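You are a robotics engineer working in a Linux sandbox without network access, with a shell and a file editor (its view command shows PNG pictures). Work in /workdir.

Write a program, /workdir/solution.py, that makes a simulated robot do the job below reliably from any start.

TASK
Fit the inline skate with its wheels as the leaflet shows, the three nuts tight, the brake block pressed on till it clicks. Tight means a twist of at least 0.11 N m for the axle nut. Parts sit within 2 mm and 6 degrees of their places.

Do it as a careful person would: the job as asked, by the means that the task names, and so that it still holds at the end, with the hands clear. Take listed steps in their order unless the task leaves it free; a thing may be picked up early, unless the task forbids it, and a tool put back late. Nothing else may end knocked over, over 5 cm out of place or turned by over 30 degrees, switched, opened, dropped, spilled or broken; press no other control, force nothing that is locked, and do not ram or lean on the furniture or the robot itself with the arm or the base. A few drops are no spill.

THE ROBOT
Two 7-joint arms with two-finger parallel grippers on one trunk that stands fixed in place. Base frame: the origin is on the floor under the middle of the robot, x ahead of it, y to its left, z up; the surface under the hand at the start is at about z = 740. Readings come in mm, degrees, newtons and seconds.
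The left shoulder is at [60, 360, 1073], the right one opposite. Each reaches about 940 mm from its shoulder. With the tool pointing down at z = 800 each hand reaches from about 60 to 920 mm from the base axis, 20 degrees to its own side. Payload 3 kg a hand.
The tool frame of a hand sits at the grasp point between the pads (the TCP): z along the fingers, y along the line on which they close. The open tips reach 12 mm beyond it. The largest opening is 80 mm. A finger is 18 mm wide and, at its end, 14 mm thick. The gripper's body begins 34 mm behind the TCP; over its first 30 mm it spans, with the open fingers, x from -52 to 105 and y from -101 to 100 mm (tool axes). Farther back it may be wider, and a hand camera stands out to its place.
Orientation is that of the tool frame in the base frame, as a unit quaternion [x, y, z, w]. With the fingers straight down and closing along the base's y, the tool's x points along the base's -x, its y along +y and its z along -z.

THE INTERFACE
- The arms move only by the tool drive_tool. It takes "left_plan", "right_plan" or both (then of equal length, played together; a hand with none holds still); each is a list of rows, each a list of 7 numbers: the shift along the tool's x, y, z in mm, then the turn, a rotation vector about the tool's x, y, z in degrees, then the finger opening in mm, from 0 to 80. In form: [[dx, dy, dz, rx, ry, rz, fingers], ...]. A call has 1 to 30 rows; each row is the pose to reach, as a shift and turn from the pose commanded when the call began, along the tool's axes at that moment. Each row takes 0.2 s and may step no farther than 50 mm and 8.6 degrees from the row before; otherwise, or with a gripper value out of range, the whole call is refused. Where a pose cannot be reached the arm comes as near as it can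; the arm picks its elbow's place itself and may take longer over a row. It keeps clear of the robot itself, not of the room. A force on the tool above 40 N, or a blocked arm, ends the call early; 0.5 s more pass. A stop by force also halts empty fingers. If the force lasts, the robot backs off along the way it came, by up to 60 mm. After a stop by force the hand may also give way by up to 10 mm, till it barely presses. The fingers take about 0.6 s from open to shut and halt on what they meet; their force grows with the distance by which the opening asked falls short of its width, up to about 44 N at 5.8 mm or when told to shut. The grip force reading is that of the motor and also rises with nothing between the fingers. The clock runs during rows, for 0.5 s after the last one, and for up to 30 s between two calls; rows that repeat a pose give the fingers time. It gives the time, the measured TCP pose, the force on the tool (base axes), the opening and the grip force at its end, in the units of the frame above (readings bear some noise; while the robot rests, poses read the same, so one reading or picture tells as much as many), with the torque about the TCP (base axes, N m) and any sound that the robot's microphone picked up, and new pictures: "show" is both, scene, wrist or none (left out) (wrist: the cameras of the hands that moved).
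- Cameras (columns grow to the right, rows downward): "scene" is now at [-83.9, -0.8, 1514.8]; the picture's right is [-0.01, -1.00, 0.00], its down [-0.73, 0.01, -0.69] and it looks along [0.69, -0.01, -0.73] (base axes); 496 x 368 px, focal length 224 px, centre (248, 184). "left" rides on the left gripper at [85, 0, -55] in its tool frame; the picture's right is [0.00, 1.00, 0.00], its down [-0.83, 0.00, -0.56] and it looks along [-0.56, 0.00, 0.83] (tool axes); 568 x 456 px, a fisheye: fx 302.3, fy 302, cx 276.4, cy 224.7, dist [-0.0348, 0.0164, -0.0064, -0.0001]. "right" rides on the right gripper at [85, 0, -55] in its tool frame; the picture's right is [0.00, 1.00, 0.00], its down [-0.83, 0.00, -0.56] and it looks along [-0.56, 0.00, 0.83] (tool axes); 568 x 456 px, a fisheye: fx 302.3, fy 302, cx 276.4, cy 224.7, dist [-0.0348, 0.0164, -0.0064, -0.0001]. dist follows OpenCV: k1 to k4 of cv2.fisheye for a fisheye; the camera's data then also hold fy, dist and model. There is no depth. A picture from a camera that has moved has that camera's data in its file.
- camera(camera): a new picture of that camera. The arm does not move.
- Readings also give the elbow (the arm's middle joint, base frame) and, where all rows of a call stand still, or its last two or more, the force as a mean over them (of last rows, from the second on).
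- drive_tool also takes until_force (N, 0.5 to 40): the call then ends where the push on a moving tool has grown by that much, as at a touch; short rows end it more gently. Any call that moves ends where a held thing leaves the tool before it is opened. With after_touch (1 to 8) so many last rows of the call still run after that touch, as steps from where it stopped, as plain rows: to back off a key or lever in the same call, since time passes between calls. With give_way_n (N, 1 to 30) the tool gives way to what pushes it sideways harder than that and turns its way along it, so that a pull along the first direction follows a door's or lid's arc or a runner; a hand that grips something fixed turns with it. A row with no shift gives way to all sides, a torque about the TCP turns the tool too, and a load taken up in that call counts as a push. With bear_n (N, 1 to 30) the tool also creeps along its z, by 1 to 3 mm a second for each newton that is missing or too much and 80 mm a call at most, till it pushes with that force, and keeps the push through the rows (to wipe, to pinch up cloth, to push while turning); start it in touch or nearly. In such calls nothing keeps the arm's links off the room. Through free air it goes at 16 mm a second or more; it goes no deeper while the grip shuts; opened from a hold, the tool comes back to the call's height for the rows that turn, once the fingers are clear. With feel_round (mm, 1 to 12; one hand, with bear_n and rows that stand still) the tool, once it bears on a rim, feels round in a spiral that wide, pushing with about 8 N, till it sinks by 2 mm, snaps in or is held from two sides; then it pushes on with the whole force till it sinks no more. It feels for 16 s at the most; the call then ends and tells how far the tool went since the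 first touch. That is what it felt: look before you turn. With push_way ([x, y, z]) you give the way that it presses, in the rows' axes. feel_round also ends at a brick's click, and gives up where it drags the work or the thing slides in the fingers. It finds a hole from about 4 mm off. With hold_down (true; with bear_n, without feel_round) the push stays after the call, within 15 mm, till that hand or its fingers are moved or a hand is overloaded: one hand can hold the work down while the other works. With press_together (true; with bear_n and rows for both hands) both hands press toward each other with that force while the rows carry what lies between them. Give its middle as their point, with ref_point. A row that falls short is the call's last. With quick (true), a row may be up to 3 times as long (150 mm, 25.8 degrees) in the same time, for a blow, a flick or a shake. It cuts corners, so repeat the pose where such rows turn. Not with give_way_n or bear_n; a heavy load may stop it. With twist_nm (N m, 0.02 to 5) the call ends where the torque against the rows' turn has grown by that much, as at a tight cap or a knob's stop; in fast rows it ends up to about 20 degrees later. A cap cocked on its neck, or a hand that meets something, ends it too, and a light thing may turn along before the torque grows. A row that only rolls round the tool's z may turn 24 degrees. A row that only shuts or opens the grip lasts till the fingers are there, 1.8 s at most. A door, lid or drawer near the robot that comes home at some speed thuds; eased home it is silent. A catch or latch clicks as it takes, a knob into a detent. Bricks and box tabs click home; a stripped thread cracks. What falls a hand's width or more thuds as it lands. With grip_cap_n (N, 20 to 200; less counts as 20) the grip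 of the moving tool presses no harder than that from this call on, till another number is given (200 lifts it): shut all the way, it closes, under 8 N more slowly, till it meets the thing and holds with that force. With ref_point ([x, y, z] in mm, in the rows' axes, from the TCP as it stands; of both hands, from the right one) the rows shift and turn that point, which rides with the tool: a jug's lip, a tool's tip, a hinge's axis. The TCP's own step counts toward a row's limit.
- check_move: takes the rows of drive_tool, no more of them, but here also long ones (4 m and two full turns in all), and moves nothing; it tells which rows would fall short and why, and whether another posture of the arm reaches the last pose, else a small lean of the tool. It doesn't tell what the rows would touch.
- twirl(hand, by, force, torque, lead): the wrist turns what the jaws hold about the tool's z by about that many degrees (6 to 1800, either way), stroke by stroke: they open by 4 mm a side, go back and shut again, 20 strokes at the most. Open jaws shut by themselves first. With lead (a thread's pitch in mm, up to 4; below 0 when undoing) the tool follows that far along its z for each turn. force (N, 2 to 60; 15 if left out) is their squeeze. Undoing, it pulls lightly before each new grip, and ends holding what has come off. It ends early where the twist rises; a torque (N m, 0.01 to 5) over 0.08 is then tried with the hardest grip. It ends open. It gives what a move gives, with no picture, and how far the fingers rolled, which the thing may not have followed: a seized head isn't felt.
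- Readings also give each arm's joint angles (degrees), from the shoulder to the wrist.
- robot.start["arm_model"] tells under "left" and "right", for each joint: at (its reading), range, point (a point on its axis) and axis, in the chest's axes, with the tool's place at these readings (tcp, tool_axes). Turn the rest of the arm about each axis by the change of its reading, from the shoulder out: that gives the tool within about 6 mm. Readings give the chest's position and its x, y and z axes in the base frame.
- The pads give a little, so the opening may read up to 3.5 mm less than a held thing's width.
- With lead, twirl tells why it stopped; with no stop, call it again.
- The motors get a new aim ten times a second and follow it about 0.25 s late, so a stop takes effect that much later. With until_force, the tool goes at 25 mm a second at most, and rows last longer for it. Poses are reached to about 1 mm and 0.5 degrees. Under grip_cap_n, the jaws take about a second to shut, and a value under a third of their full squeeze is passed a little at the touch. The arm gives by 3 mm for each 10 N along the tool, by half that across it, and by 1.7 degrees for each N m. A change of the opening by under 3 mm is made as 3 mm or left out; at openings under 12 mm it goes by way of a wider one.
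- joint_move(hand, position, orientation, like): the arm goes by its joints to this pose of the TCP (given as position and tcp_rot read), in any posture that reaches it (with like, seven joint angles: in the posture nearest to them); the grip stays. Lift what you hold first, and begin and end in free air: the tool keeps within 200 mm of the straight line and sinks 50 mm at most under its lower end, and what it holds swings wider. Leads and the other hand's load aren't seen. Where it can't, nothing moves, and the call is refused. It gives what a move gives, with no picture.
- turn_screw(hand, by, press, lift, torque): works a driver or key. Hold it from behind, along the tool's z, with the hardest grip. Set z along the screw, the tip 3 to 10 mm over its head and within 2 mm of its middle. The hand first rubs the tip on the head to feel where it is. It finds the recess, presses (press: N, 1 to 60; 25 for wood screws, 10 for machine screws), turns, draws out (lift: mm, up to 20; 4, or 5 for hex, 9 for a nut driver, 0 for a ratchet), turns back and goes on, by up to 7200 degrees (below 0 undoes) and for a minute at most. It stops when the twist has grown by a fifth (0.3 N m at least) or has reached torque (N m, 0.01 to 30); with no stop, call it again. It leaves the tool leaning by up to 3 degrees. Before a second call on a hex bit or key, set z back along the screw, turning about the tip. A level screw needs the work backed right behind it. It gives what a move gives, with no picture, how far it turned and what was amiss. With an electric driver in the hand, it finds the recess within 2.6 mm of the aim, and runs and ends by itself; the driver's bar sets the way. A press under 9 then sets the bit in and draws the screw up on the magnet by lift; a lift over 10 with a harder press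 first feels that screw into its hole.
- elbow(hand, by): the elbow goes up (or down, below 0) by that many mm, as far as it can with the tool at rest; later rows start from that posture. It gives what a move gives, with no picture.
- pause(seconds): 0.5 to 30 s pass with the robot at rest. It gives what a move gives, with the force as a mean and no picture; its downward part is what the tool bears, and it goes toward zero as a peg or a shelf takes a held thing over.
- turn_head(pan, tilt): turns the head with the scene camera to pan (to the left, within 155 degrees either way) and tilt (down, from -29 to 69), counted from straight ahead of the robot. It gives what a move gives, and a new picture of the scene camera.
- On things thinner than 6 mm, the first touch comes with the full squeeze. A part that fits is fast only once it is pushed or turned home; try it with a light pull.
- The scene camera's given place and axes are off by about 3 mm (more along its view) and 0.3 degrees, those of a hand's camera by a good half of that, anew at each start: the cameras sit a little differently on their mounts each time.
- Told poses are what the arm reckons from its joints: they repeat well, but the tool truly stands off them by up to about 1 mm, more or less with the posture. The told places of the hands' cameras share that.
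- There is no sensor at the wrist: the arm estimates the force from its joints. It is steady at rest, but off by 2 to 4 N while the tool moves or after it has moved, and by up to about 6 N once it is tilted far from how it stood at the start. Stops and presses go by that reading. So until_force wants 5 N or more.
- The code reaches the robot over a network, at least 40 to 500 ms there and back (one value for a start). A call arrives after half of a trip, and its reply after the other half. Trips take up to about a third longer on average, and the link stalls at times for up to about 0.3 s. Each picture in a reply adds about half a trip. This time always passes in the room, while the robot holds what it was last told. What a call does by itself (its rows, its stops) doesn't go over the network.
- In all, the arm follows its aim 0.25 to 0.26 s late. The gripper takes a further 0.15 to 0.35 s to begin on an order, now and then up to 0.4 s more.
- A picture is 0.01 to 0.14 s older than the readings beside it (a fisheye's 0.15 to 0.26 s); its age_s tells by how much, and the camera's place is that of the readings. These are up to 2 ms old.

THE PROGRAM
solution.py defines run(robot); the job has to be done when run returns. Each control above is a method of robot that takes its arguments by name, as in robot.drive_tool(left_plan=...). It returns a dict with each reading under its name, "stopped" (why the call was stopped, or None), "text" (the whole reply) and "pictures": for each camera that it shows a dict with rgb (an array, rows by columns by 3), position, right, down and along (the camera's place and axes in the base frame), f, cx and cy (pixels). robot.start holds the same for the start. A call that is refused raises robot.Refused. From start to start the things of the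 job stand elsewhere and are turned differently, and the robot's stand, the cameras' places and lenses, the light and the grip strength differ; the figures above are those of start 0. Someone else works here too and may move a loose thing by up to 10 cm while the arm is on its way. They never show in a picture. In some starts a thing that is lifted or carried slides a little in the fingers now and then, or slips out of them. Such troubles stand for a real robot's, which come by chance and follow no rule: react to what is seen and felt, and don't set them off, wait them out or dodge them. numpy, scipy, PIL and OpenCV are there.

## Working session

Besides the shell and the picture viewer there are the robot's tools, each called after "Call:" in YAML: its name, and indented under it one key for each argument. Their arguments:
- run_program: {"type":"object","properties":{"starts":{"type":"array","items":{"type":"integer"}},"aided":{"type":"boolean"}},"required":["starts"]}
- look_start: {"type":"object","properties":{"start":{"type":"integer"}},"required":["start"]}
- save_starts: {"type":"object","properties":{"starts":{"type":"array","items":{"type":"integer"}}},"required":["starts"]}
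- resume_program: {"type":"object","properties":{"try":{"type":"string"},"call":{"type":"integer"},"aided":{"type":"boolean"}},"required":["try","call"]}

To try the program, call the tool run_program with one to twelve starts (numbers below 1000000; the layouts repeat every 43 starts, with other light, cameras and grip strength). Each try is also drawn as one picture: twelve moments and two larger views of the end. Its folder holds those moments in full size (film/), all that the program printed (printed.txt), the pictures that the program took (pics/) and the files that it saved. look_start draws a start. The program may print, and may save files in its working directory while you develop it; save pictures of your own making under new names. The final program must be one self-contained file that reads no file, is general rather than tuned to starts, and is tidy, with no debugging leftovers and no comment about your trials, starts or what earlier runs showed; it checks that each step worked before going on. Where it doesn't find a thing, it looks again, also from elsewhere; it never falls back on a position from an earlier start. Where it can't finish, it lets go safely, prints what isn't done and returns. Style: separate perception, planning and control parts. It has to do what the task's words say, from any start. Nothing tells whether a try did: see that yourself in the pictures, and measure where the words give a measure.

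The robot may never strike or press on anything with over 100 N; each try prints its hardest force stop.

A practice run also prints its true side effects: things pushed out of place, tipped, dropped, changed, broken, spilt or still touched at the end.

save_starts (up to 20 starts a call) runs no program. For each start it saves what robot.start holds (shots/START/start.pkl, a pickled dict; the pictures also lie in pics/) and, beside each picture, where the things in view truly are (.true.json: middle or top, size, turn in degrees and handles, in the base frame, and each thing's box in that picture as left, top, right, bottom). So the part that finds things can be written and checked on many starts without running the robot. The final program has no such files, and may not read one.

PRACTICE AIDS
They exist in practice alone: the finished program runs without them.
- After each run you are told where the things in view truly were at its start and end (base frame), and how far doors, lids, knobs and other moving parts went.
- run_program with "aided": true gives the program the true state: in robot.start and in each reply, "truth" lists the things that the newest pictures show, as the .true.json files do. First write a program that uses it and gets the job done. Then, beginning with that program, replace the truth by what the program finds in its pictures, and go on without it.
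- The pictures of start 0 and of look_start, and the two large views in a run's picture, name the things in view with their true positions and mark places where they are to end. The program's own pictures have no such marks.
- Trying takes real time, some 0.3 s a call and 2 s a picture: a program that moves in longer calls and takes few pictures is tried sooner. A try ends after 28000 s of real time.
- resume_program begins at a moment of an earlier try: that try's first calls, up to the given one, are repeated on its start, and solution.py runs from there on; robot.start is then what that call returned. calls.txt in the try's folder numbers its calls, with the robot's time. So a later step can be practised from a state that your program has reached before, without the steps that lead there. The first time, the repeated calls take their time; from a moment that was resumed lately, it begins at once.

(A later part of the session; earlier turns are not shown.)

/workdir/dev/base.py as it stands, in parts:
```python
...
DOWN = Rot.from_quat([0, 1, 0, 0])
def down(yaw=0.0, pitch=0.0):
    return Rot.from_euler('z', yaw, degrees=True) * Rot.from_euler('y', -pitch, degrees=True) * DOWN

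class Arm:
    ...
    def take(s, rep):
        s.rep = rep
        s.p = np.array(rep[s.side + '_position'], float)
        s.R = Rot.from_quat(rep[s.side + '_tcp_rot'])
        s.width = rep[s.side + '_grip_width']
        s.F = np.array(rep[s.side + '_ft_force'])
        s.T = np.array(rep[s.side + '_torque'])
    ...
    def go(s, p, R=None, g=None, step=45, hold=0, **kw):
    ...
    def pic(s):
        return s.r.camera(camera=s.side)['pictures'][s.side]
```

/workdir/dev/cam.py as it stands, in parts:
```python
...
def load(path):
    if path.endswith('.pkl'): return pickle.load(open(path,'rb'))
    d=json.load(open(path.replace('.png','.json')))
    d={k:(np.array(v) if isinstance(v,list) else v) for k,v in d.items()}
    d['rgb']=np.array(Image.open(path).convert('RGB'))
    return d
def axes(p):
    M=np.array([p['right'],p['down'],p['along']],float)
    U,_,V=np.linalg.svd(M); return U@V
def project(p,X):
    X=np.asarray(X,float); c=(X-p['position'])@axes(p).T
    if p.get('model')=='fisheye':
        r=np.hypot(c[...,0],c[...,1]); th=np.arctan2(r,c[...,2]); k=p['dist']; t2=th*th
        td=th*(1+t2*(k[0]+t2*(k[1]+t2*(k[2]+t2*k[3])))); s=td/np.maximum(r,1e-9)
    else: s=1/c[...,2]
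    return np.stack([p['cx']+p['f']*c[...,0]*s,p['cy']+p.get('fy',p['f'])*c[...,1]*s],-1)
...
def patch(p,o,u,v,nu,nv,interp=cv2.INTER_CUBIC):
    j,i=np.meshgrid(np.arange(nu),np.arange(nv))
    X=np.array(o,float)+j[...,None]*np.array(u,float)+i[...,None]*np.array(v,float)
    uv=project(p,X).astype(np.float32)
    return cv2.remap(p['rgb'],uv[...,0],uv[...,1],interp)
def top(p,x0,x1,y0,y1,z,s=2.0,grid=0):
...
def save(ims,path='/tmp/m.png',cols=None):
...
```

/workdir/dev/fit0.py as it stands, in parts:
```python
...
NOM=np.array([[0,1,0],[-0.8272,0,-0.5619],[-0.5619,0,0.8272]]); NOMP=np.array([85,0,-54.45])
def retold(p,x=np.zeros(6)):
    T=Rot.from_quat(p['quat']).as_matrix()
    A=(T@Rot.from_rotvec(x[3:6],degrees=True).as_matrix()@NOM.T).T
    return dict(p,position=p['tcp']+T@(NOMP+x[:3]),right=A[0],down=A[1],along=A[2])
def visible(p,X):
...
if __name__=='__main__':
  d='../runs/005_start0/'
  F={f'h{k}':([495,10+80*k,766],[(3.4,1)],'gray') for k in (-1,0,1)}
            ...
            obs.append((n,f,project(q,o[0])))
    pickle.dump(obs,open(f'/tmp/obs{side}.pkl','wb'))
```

```bash
cd /workdir/dev; cat > ba0.py <<'EOF'
from fit0 import *
d='../runs/005_start0/'
F={f'h{k}':[495,10+80*k,766] for k in (-1,0,1)}
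F.update({f'b{i}{j}':[495+60*i,225+65*j,767] for i in (0,1) for j in (0,1,2)})
def retold2(p,x,E):
    # tool pose from the told camera pose
    A=axes(p); T=Rot.from_rotvec(E[3:],degrees=True).inv().as_matrix()@A.T@NOM
    tcp=p['position']-E[:3]-T@NOMP
    return retold(dict(p,tcp=tcp,quat=Rot.from_matrix(T).as_quat()),x)
for side in 'lr':
    obs=pickle.load(open(f'/tmp/obs{side}.pkl','rb'))
    obs=[o for o in obs if not (o[0][1:]=='17' and o[1] in('b01','b11'))]
    P={n:load(d+n+'.pkl') for n in set(o[0] for o in obs)}
    Es=[]
    for p in P.values():
        q=retold(p); Es.append(np.r_[p['position']-q['position'],Rot.from_matrix(axes(p).T@axes(q)).as_rotvec(degrees=True)])
    E=np.mean(Es,0); print('E',E,np.std(Es,0))
    names=sorted(set(o[1] for o in obs))
    for mode in (0,1):
      for intr in (0,1):
        def res(x,show=False):
            C={n:(retold2(p,x,E) if mode else retold(p,x)) for n,p in P.items()}
            if intr:
                for c in C.values(): c['f']=c['f']*(1+x[6]/100); c['fy']=c['fy']*(1+x[6]/100); c['cx']+=x[7]; c['cy']+=x[8]
            r=[]
            for n,f,uv in obs:
                X=F[f]+x[9:].reshape(-1,3)[names.index(f)]
                r.append((project(C[n],X)-uv)*np.linalg.norm(X-C[n]['position'])/302)
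                if show: print(n,f,r[-1])
            return np.r_[np.ravel(r),x[6:9]*1e-3,x[9:]*0.01]
        s=least_squares(res,np.zeros(9+3*len(names)))
        print(side,mode,intr,s.x[:9],'rms mm',np.sqrt(np.mean(s.fun[:2*len(obs)]**2)))
        if mode==1 and not intr:
            print(dict(zip(names,s.x[9:].reshape(-1,3)))); res(s.x,side=='l'); pickle.dump((s.x[:6],E),open(f'/tmp/cal{side}.pkl','wb'))
EOF
python3 ba0.py
```

```text
E [-0.179  1.255  0.017 -0.076  0.036 -0.072] [0.222 0.177 0.177 0.054 0.05  0.053]
l 0 0 [-2.673 -0.444 -0.937 -0.007 -0.07  -0.072 -0.    -0.     0.   ] rms mm 0.11445969252430267
l 0 1 [-2.896 -0.439 -0.584 -0.013 -0.429 -0.078 -0.135  0.045  1.842] rms mm 0.10713188220614815
l 1 0 [-2.649 -0.66   0.197 -0.089 -0.089 -0.084 -0.     0.    -0.   ] rms mm 0.11794069676716458
{'b00': array([-0.258, -0.189, -0.718]), 'b01': array([-0.268, -0.329, -0.643]), 'b02': array([-0.309, -0.41 , -0.576]), 'b10': array([-0.336, -0.241, -0.728]), 'b11': array([ 0.008, -0.423, -1.362]), 'b12': array([-0.284, -0.424, -0.678]), 'h-1': array([-0.342,  0.1  , -0.752]), 'h0': array([-0.25 , -0.15 , -1.276]), 'h1': array([-0.267, -0.103, -0.878])}
l0 h-1 [-0.121 -0.069]
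l0 h0 [-0.118  0.041]
l0 h1 [-0.019 -0.022]
l1 h-1 [0.037 0.076]
l1 h0 [-0.025 -0.221]
l1 h1 [-0.012 -0.145]
l2 h-1 [-0.091  0.26 ]
l2 h0 [-0.181  0.056]
l2 h1 [-0.15   0.131]
l3 h-1 [0.156 0.099]
l3 h0 [0.122 0.265]
l3 h1 [0.007 0.119]
l4 h-1 [ 0.078 -0.219]
l4 h0 [ 0.032 -0.107]
l4 h1 [0.033 0.013]
l8 h0 [ 0.288 -0.002]
l9 h-1 [ 0.17  -0.094]
l9 h0 [ 0.06  -0.057]
l10 h-1 [-0.204 -0.258]
l12 h-1 [ 0.133 -0.183]
l12 h0 [0.1   0.015]
l12 h1 [ 0.126 -0.042]
l13 h0 [-0.022  0.224]
l13 h1 [-0.189 -0.062]
l14 h1 [-0.002 -0.058]
l15 b00 [-0.083 -0.04 ]
l15 b10 [-0.114  0.019]
l16 h0 [-0.026  0.145]
l16 h1 [-0.073  0.239]
l16 b00 [-0.054  0.235]
l16 b10 [-0.048  0.213]
l17 h0 [ 0.014 -0.213]
l17 h1 [ 0.037 -0.141]
l17 b00 [-0.015 -0.123]
l17 b10 [-0.066 -0.16 ]
b0 b00 [-0.004 -0.031]
b0 b01 [0.079 0.001]
b0 b02 [ 0.167 -0.014]
b0 b10 [0.023 0.125]
b0 b11 [0.036 0.095]
b0 b12 [0.107 0.112]
b1 b00 [-0.056  0.014]
b1 b01 [-0.17  0.  ]
b1 b02 [-0.215 -0.024]
b2 b00 [ 0.052 -0.019]
b2 b01 [ 0.085 -0.002]
b2 b02 [ 0.045 -0.007]
b2 b10 [0.11  0.084]
b2 b11 [ 0.057 -0.069]
b2 b12 [-0.005  0.031]
b3 b10 [-0.033 -0.179]
b3 b11 [-0.092 -0.028]
b3 b12 [-0.103 -0.132]
l 1 1 [-2.816 -0.684  0.685 -0.012 -0.258 -0.045 -0.208 -0.466  0.709] rms mm 0.11497138204964334
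E [ 0.088 -0.231 -0.039 -0.082  0.026 -0.073] [0.205 0.15  0.174 0.035 0.039 0.041]
r 0 0 [ 0.383  0.984 -3.133 -0.042 -0.046 -0.105  0.     0.    -0.   ] rms mm 0.12494675264312342
r 0 1 [ 0.193  0.809 -1.632  0.437  0.098  0.141 -0.658 -2.93  -1.593] rms mm 0.10707420436723593
r 1 0 [-0.024  1.144 -3.034  0.001  0.056 -0.055  0.     0.    -0.   ] rms mm 0.135751153103778
{'b00': array([-0.347,  0.447,  0.772]), 'b10': array([-0.37 ,  0.408,  0.893]), 'h-1': array([ 0.125, -0.086,  0.489]), 'h0': array([-0.014, -0.015,  0.233]), 'h1': array([-0.092,  0.181,  0.589])}
r 1 1 [-0.178  0.994 -2.085  0.667  0.169  0.276 -0.432 -3.933 -1.126] rms mm 0.1228804678166204
```

```bash
cd /workdir/dev; cat > g0.py <<'EOF'
from fit0 import *
d='../runs/005_start0/'
X={'l':np.array([-2.67,-0.45,-0.9,0,-0.07,-0.07]),'r':np.array([0.2,1.0,-3.1,0,0,-0.08])}
def P(n): return retold(load(d+n+'.pkl'),X['l' if n[0] in 'lb' else 'r'])
EOF
python3 -c "
from g0 import *
ims=[side(P(n),595,-15,15,780,840,s=14,grid=5) for n in ['l1','l2','l3','l4']]
ims+=[side(P(n),595,120,150,780,840,s=14,grid=5) for n in ['l17','l16']]
ims+=[side(P(n),595,65,95,780,840,s=14,grid=5) for n in ['l16','l4']]
save(ims,cols=4)
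save([top(P(n),560,680,-130,170,788,s=5,grid=20) for n in ['l6','l5','l7']],'/tmp/m2.png',cols=1)
"
```

```text
Traceback (most recent call last):
  File "<string>", line 7, in <module>
    save([top(P(n),560,680,-130,170,788,s=5,grid=20) for n in ['l6','l5','l7']],'/tmp/m2.png',cols=1)
          ~~~^^^^^^^^^^^^^^^^^^^^^^^^^^^^^^^^^^^^^^^
  File "/workdir/dev/cam.py", line 42, in top
    r=int((x1-x)*s); im[r,::4]=(0,255,0); cv2.putText(im,str(x),(0,r),0,0.4,(255,0,255),1)
                     ~~^^^^^^^
IndexError: index 600 is out of bounds for axis 0 with size 600
```

View /tmp/m.png

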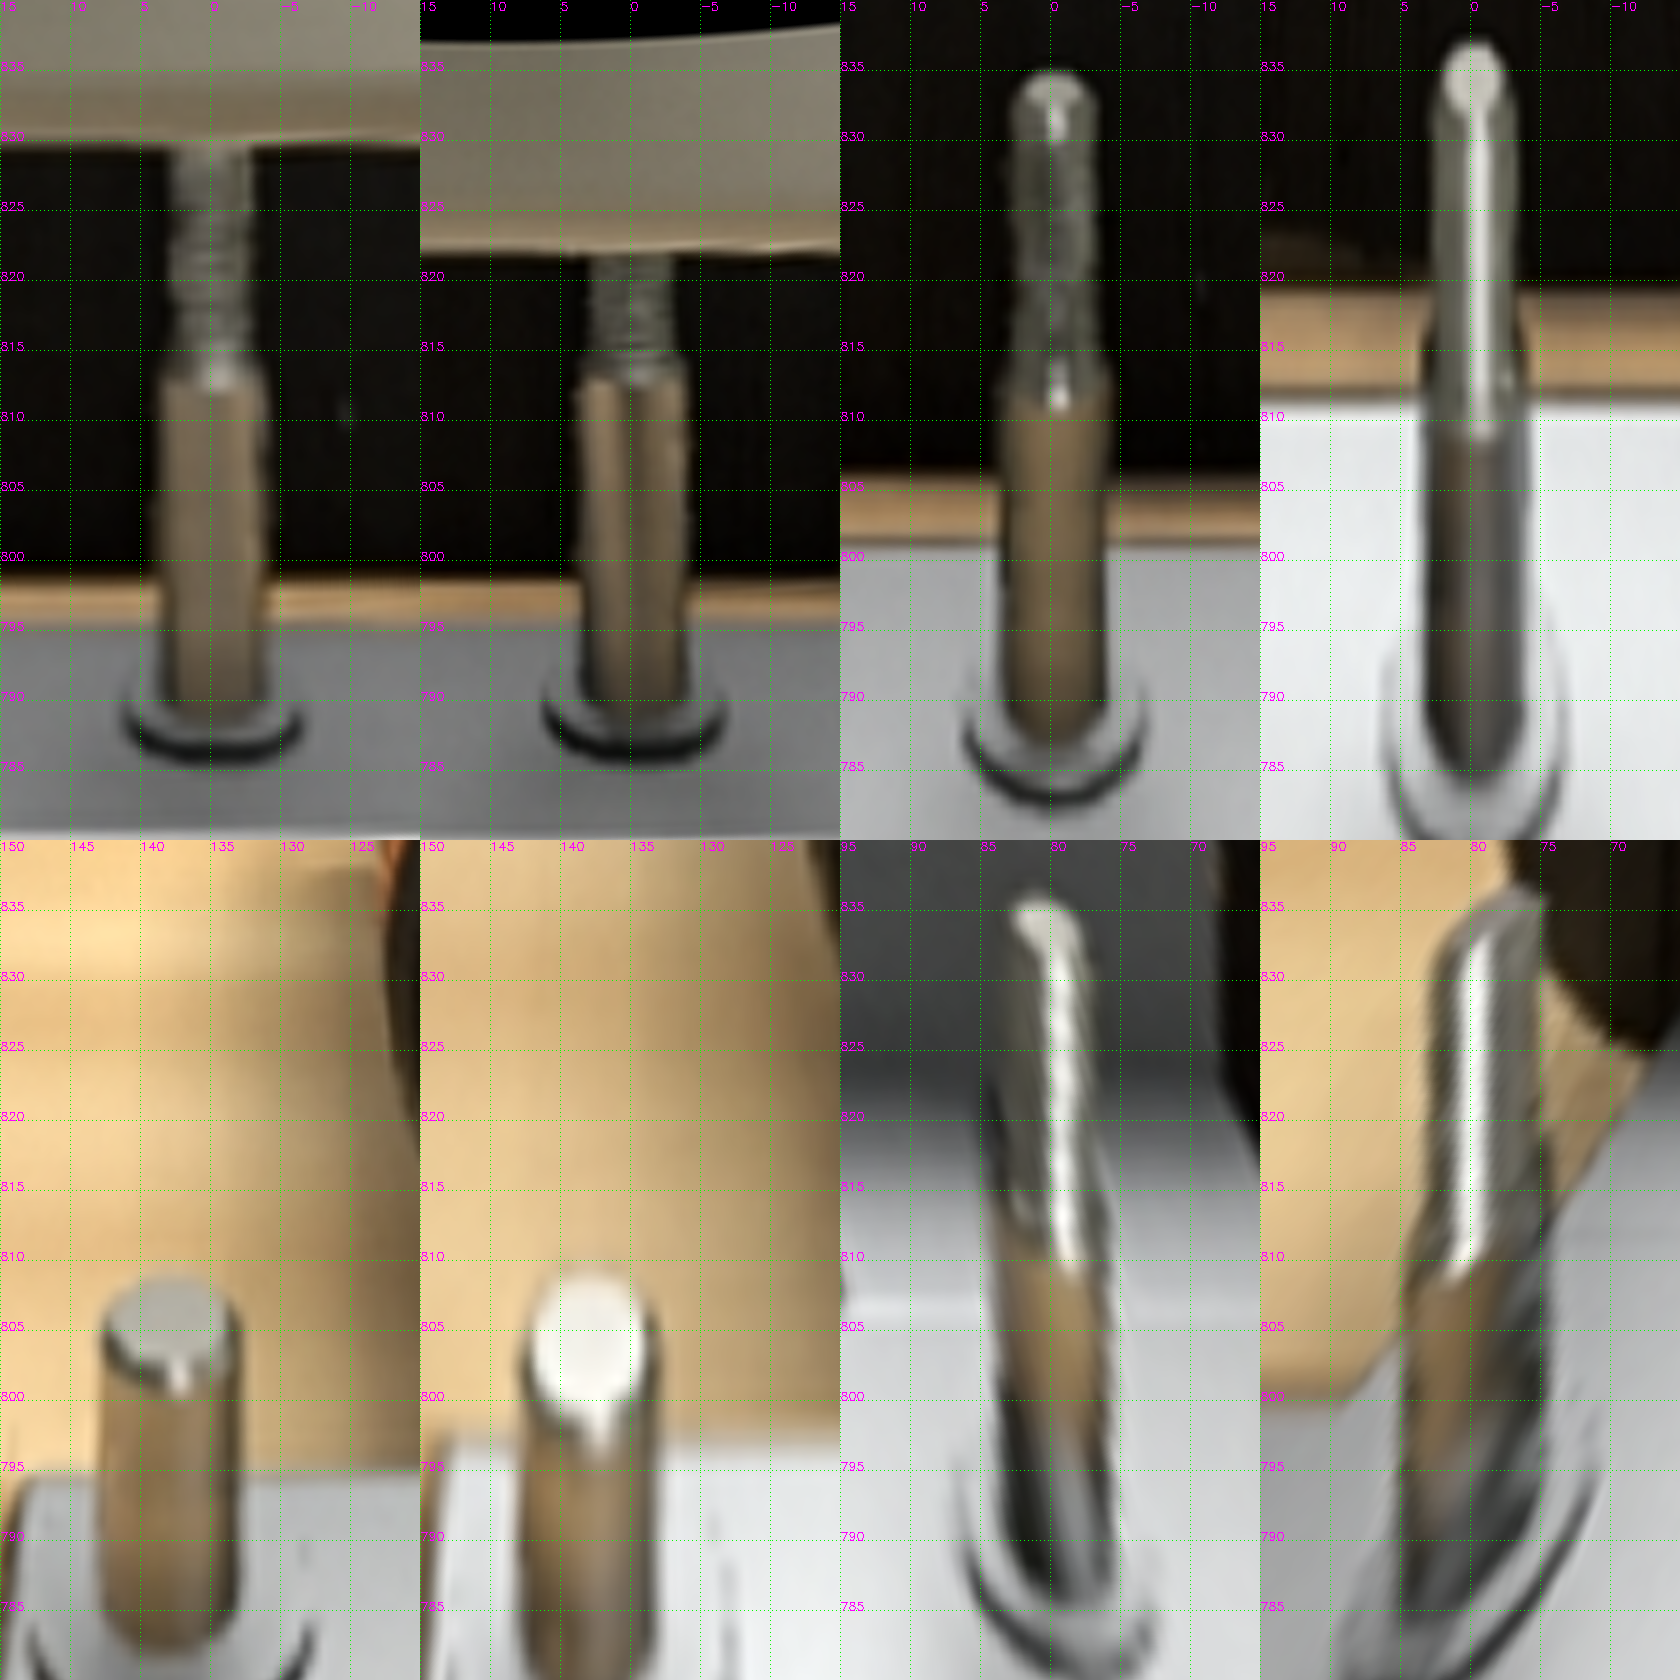

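View /tmp/m2.png

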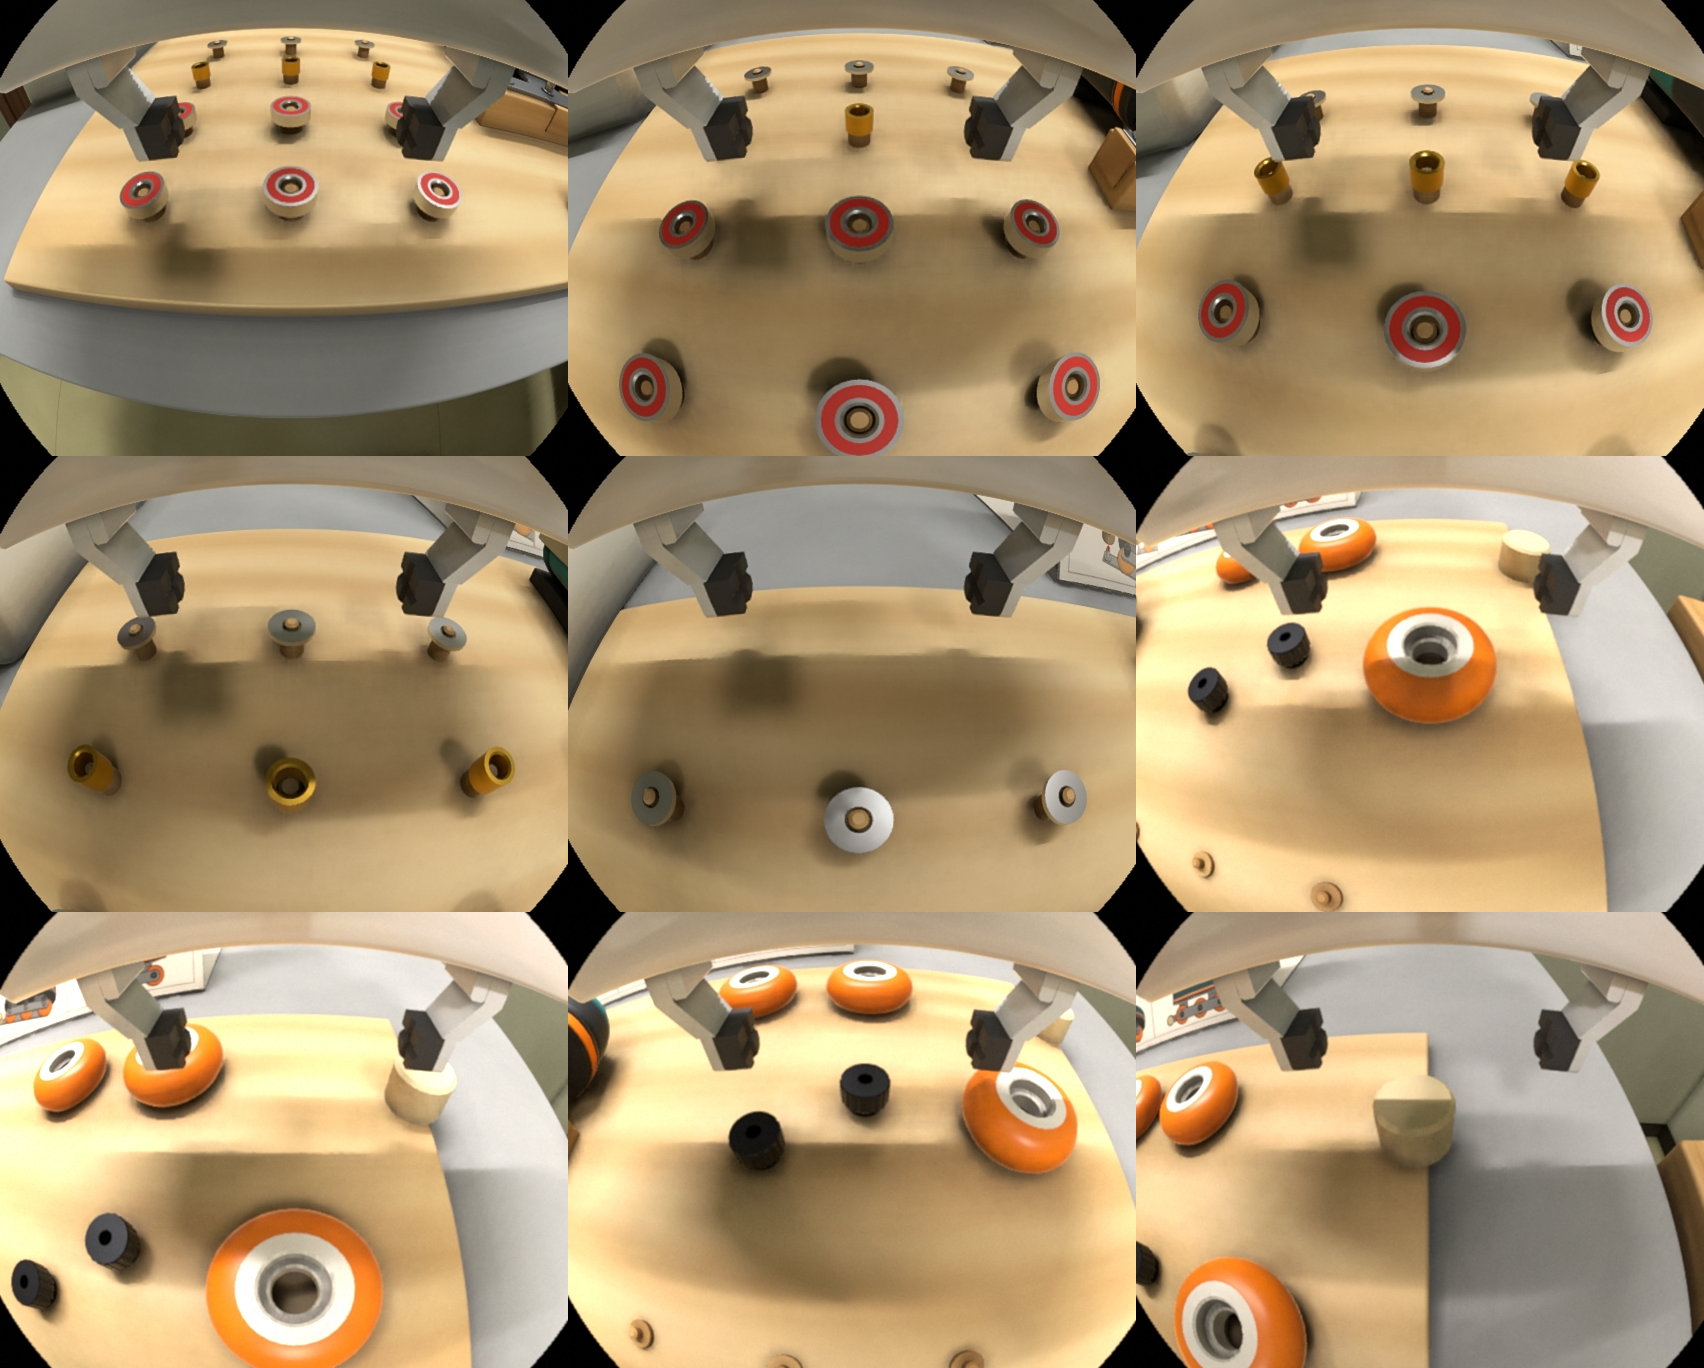

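```bash
cd /workdir/dev; sed -i 's/r=int((x1-x)\*s); im\[r,::4\]/r=min(int((x1-x)*s),im.shape[0]-1); im[r,::4]/' cam.py; python3 -c "
from g0 import *
a=[top(P(n),560,700,-140,170,789,s=4,grid=20) for n in ['l6']]
a+=[side(P(n),x,-140,170,760,870,s=4,grid=10) for n,x in [('l3',648),('l4',648)]]
save(a,'/tmp/m2.png',cols=1)
def sidex(p,y,x0,x1,z0,z1,s,grid):
    im=patch(p,[x0,y,z1],[1/s,0,0],[0,0,-1/s],int((x1-x0)*s),int((z1-z0)*s)).copy()
    for z in range(z0+grid,z1,grid):
        r=int((z1-z)*s); im[r,::4]=(0,255,0); cv2.putText(im,str(z),(0,r),0,0.4,(255,0,255),1)
    for x in range(x0,x1,grid):
        c=int((x-x0)*s); im[::4,c]=(0,255,0); cv2.putText(im,str(x),(c,10),0,0.4,(255,0,255),1)
    return im
save([sidex(P('l11'),-40,570,740,750,880,5,10),sidex(P('l15'),80,570,740,750,880,5,10),sidex(P('l10'),80,570,740,750,880,5,10),sidex(P('l14'),-40,570,740,750,880,5,10)],cols=2)
"
```

```text
(no output)
```

View /tmp/m2.png

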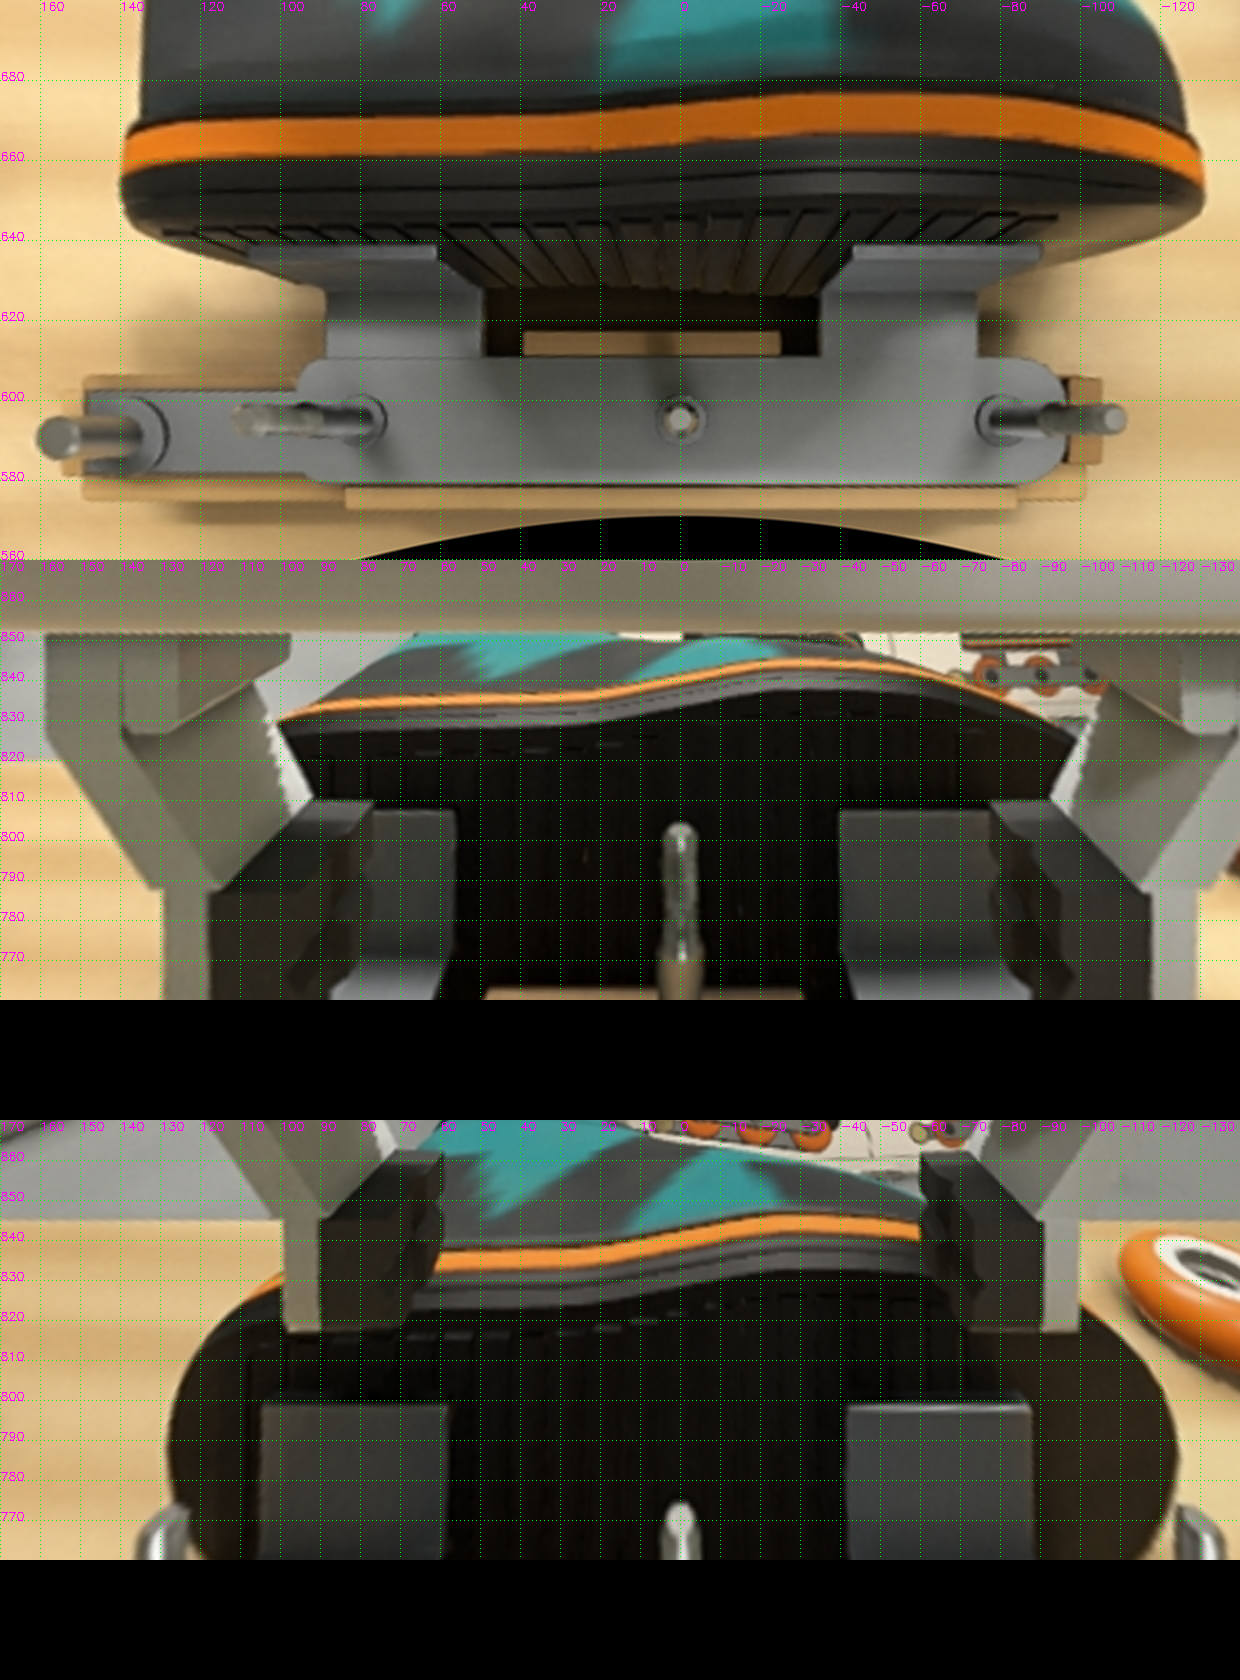

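View /tmp/m.png

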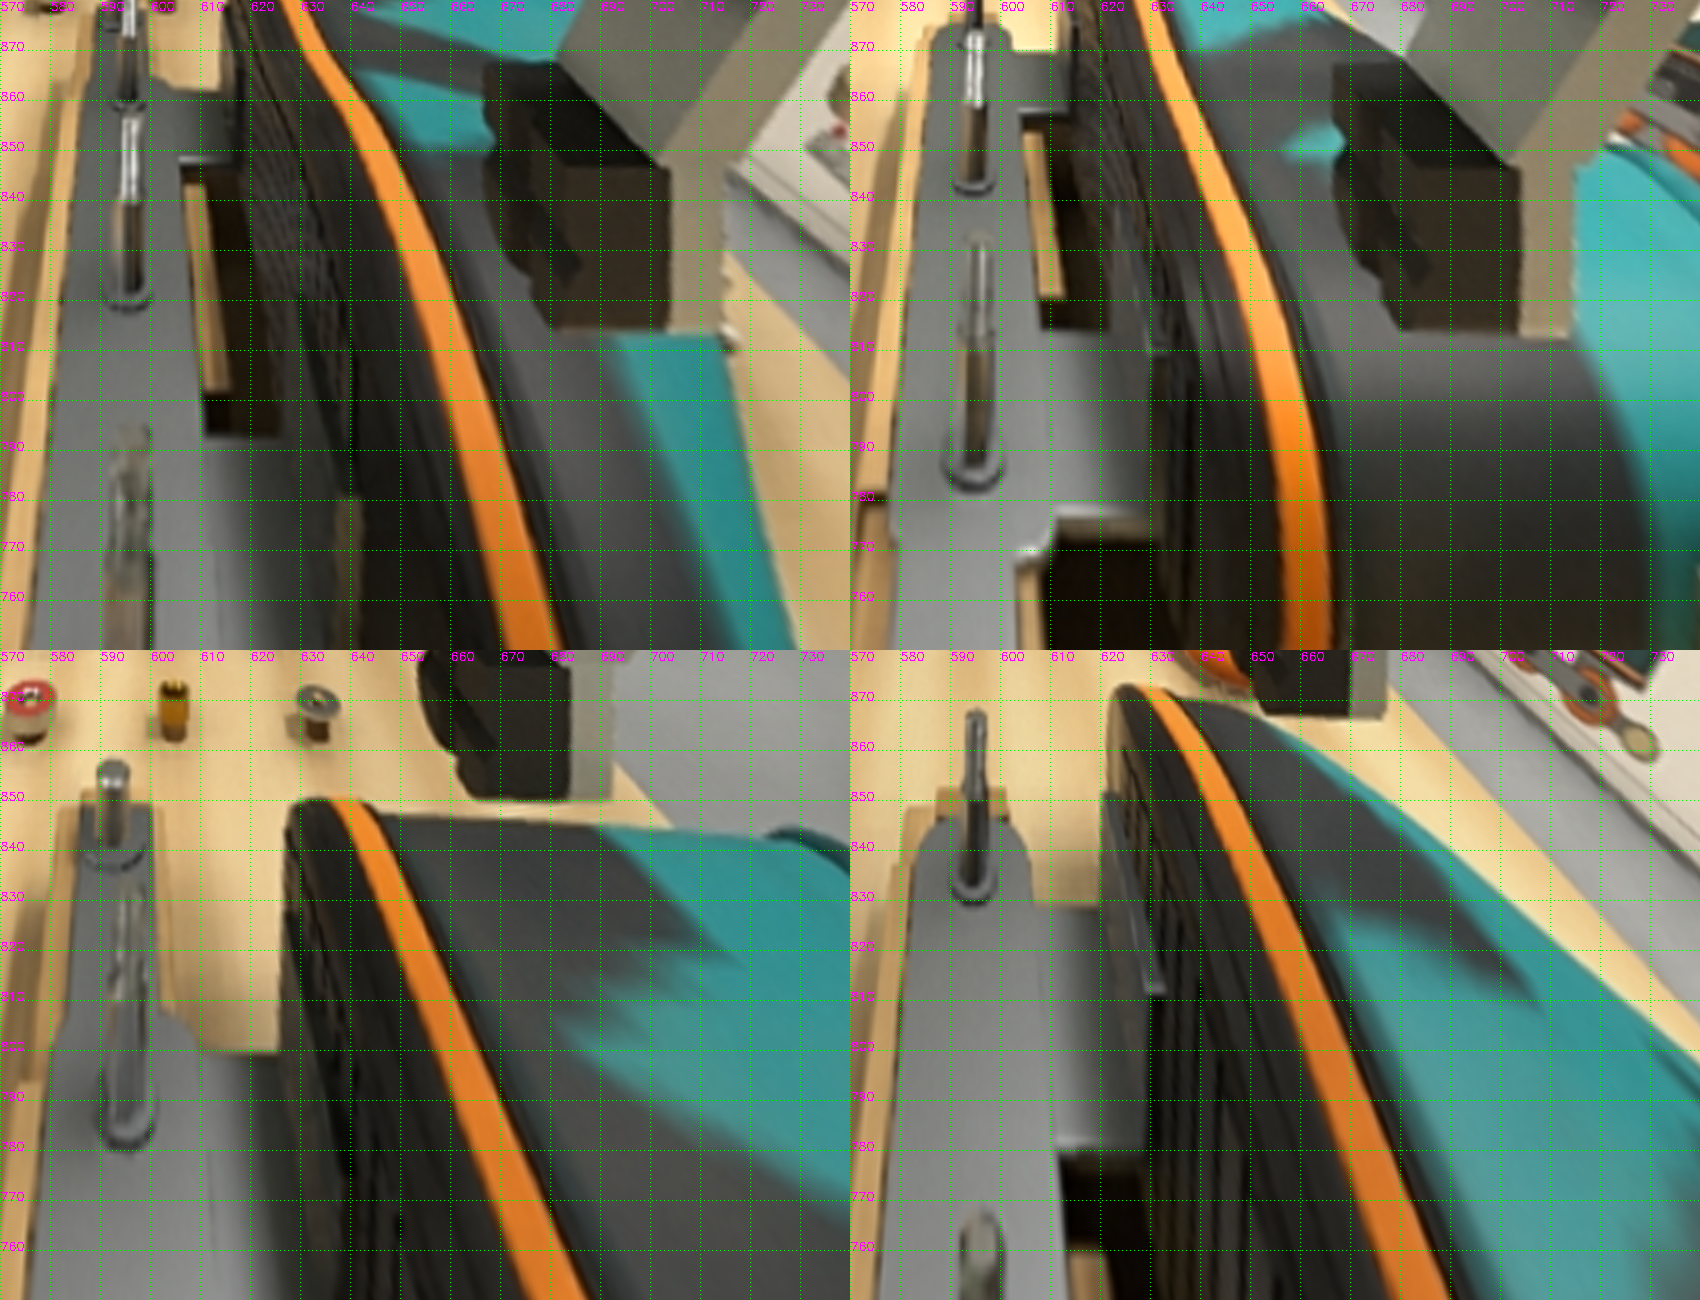

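```bash
cd /workdir; cat dev/base.py > solution.py; cat >> solution.py <<'EOF'

np.set_printoptions(suppress=True, precision=2, linewidth=200)
def run(robot):
    L, Rr = Arm(robot, 'left'), Arm(robot, 'right')
    def snap(a, name):
        p = a.pic()
        p = dict(p, tcp=a.p, quat=a.R.as_quat(), joints=a.rep[a.side + '_joint angles'])
        pickle.dump(p, open(name + '.pkl', 'wb'))
    def rep(a, tag, tgt=None):
        print(tag, a.rep['t'], a.p if tgt is None else a.p - tgt, (a.R * DOWN.inv()).as_rotvec(degrees=True), 'F', a.F, 'T', a.T, a.width, a.rep[a.side + '_grasp_force'], a.rep['stopped'])
    def rel(a, d, g=None, n=1, hold=0, **kw):
        a.g = a.g if g is None else g
        d = DOWN.inv().apply(d)
        rows = [[float(v) for v in d * k / n] + [0, 0, 0, a.g] for k in range(1, n + 1)]
        a.take(robot.drive_tool(**{a.side + '_plan': rows + rows[-1:] * hold}, **kw))
    def fine(a, p, n=3):
        for i in range(n):
            a.go(p, down(), hold=1); rep(a, ' fine', p)
    Rr.go([545, -380, 1050])
    fine(L, [495, 225, 830])
    c = np.array([495, 225, 830.])
    for d in [[0.3,0,0]]*3+[[-0.3,0,0]]*4+[[0,0.3,0]]*3+[[0,-0.3,0]]*4+[[0,0,-5]]*3+[[0,0,5]]*3+[[0,0,-20],[0,0,20],[0,0,0],[0,0,0]]:
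        rel(L, np.array(d, float)); c += d; rep(L, str(d), c)
    L.take(robot.pause(seconds=1)); rep(L, 'pause', c)
    L.take(robot.pause(seconds=1)); rep(L, 'pause', c)
    for g in (80, 50, 22, 0):
        rel(L, np.zeros(3), g, hold=3); snap(L, f'g{g}'); rep(L, f'g{g}')
    L.g = 36
    fine(L, [495, 225, 790], 2)
    fine(L, [495, 225, 770], 2)
    snap(L, 'pre')
    rel(L, np.zeros(3), 0, hold=2); rep(L, 'grip'); print(L.rep['text'])
    snap(L, 'grip')
    rel(L, np.array([0, 0, 15.]), n=3); rep(L, 'lift')
    L.go([495, 225, 860]); rep(L, 'lift')
    snap(L, 'held')
    fine(L, [595, 0, 860], 1)
    fine(L, [595, 0, 847], 2)
    snap(L, 'over')
    for i in range(8):
        rel(L, np.array([0, 0, -4.]), n=2, until_force=8); rep(L, 'down')
    snap(L, 'on')
    rel(L, np.zeros(3), 32, hold=2); rep(L, 'open')
    snap(L, 'rel')
    L.go([595, 0, 870]); snap(L, 'after')
EOF
```

```text
(no output)
```

Call:
run_program:
  starts: [0]
  aided: true

```text
start 0: the program ran to its end; ended at 62 s after 65 calls; force stops 0; side effects: none; picture: runs/006_start0/film.png
truly, at the start (base frame, mm): wheel bearing middle [495.0, 225.0, 763.0], turned -90.0 degrees; wheel bearing middle [555.0, 225.0, 763.0], turned -90.0 degrees; bearing spacer middle [615.0, 225.0, 765.0], turned -90.0 degrees; skate wheel middle [726.0, -209.0, 764.0], turned 179.0 degrees; axle washer middle [675.0, 225.0, 765.0], turned -90.0 degrees; wheel bearing middle [495.0, 290.0, 763.0], turned -90.0 degrees; wheel bearing middle [555.0, 290.0, 763.0], turned -90.0 degrees; bearing spacer middle [615.0, 290.0, 765.0], turned -90.0 degrees; skate wheel middle [725.0, -290.0, 764.0], turned -90.0 degrees; axle washer middle [675.0, 290.0, 765.0], turned -90.0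 degrees; wheel bearing middle [495.0, 355.0, 763.0], turned -90.0 degrees; wheel bearing middle [555.0, 355.0, 763.0], turned -90.0 degrees; bearing spacer middle [615.0, 355.0, 765.0], turned -90.0 degrees; skate wheel middle [610.0, -358.0, 764.0], turned -125.0 degrees; axle washer middle [675.0, 355.0, 765.0], turned -90.0 degrees; frame plate middle [495.0, 10.0, 764.0], turned -90.0 degrees
truly, at the end (base frame, mm): wheel bearing middle [596.0, 0.0, 815.0], turned -90.0 degrees; wheel bearing middle [555.0, 225.0, 763.0], turned -90.0 degrees; bearing spacer middle [615.0, 225.0, 765.0], turned -90.0 degrees; skate wheel middle [726.0, -209.0, 764.0], turned 179.0 degrees; axle washer middle [675.0, 225.0, 765.0], turned -90.0 degrees; wheel bearing middle [555.0, 290.0, 763.0], turned -90.0 degrees; bearing spacer middle [615.0, 290.0, 765.0], turned -90.0 degrees; skate wheel middle [725.0, -290.0, 764.0], turned -90.0 degrees; axle washer middle [675.0, 290.0, 765.0], turned -90.0 degrees; bearing spacer middle [615.0, 355.0, 765.0], turned -90.0 degrees; skate wheel middle [610.0, -358.0, 764.0], turned -125.0 degrees; axle washer middle [675.0, 355.0, 765.0], turned -90.0 degrees; frame plate middle [495.0, 10.0, 764.0], turned -90.0 degrees; axle nut middle [469.0, -311.0, 760.0], turned -97.0 degrees; axle nut middle [623.0, -286.0, 760.0], turned 18.0 degrees; axle nut middle [595.0, -243.0, 760.0], turned 64.0 degrees
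5.9 0.0 None
 fine 41.6 [0.1 0.2 0.2] [0.   0.11 0.  ] F [1.6 0.9 2.7] T [-0.12  0.03 -0.02] 35.9 0.0 None
grip 43.4 [495.1 224.8 770.2] [0.   0.11 0.  ] F [1.2 1.  1.9] T [-0.12  0.05 -0.01] 20.7 43.9 None
t: 43.4
left_position: [495.1, 224.8, 770.2]
left_tcp_rot: [0.0, 1.0, 0.0, -0.001]
left_ft_force: [1.2, 1.0, 1.9]
left_mean force: [1.26, 1.0, 2.1]
left_torque: [-0.12, 0.05, -0.01]
left_grip_width: 20.7
left_grasp_force: 43.9
left_joint angles: [11.8, 23.0, 4.2, 143.7, -6.9, 13.5, 22.4]
left_elbow: [254.0, 313.2, 1332.0]
right_position: [546.1, -379.4, 1049.9]
right_tcp_rot: [0.0, 1.0, 0.0, 0.0]
right_ft_force: [-0.6, 0.3, 1.2]
right_mean force: [-0.59, 0.35, 1.15]
right_torque: [-0.03, 0.09, -0.04]
right_grip_width: 79.9
right_grasp_force: 0.1
right_joint angles: [2.5, -9.1, -4.6, 132.2, -0.9, 56.8, -1.7]
right_elbow: [91.9, -365.0, 1398.0]
left joints allow a turn about the tool's z of: [270.0, -150.0]
chest position: [0.1, 0.2, 1073.0]
chest axes: [[1.0, 0.0, 0.0], [0.0, 1.0, 0.0], [0.0, 0.0, 1.0]]
head pan, tilt: [-0.6, 46.6]
lift 44.8 [495.2 224.6 784.7] [0.   0.11 0.  ] F [1.9 0.8 1.2] T [-0.11  0.02 -0.03] 20.7 43.8 None
lift 45.8 [494.9 224.8 859.7] [0.   0.23 0.  ] F [ 2.4 -0.1  2.4] T [-0.12  0.09 -0.02] 20.7 44.0 None
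 fine 48.1 [-0.4  0.2  0.8] [ 0.11 -0.23  0.11] F [ 1.4 -0.5  1.1] T [-0.07  0.07 -0.02] 20.7 43.8 None
 fine 49.1 [0.1 0.2 1. ] [ 0.11 -0.34  0.11] F [ 0.4 -0.3  1.3] T [-0.1  -0.08 -0.06] 20.7 43.5 None
 fine 50.1 [ 0.1  0.3 -0.5] [-0.34  0.23 -0.34] F [ 1.1 -0.2  1. ] T [-0.1  -0.03 -0.1 ] 20.7 44.1 None
down 51.3 [594.9   0.5 842.5] [-0.34  0.34 -0.34] F [ 1.3 -0.6  1.6] T [-0.06 -0.01 -0.01] 20.7 44.2 None
down 52.4 [595.3  -0.2 838.4] [-0.46  0.23 -0.46] F [ 1.7 -1.   0.7] T [0.07 0.06 0.02] 20.7 44.8 None
down 53.4 [595.4  -0.  834.5] [-0.46  0.23 -0.34] F [ 1.2 -1.1  1.4] T [0.08 0.09 0.06] 20.7 44.2 None
down 54.4 [595.3   0.2 830.7] [-0.46  0.23 -0.34] F [ 0.4 -0.6  1.5] T [ 0.   -0.02 -0.04] 20.7 43.8 None
down 55.4 [595.6   0.3 826.5] [-0.46  0.23 -0.34] F [1.  0.1 2. ] T [-0.04  0.03  0.02] 20.7 44.6 None
down 56.5 [595.4   0.2 822.9] [-0.46  0.23 -0.34] F [0.8 0.7 2.4] T [-0.09 -0.01  0.  ] 20.7 44.3 None
down 57.5 [595.6   0.1 822.5] [-0.46  0.11 -0.34] F [-1.4  2.2  9.4] T [-0.06  0.    0.01] 20.7 44.1 None
down 58.5 [596.   -0.4 821.1] [-0.46  0.   -0.34] F [-2.   4.1 15.2] T [-0.06  0.02  0.02] 20.7 43.9 None
open 60.7 [596.   -0.3 821.1] [-0.46  0.   -0.34] F [0.9 0.9 2.9] T [-0.08 -0.01  0.02] 31.8 0.1 None
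```

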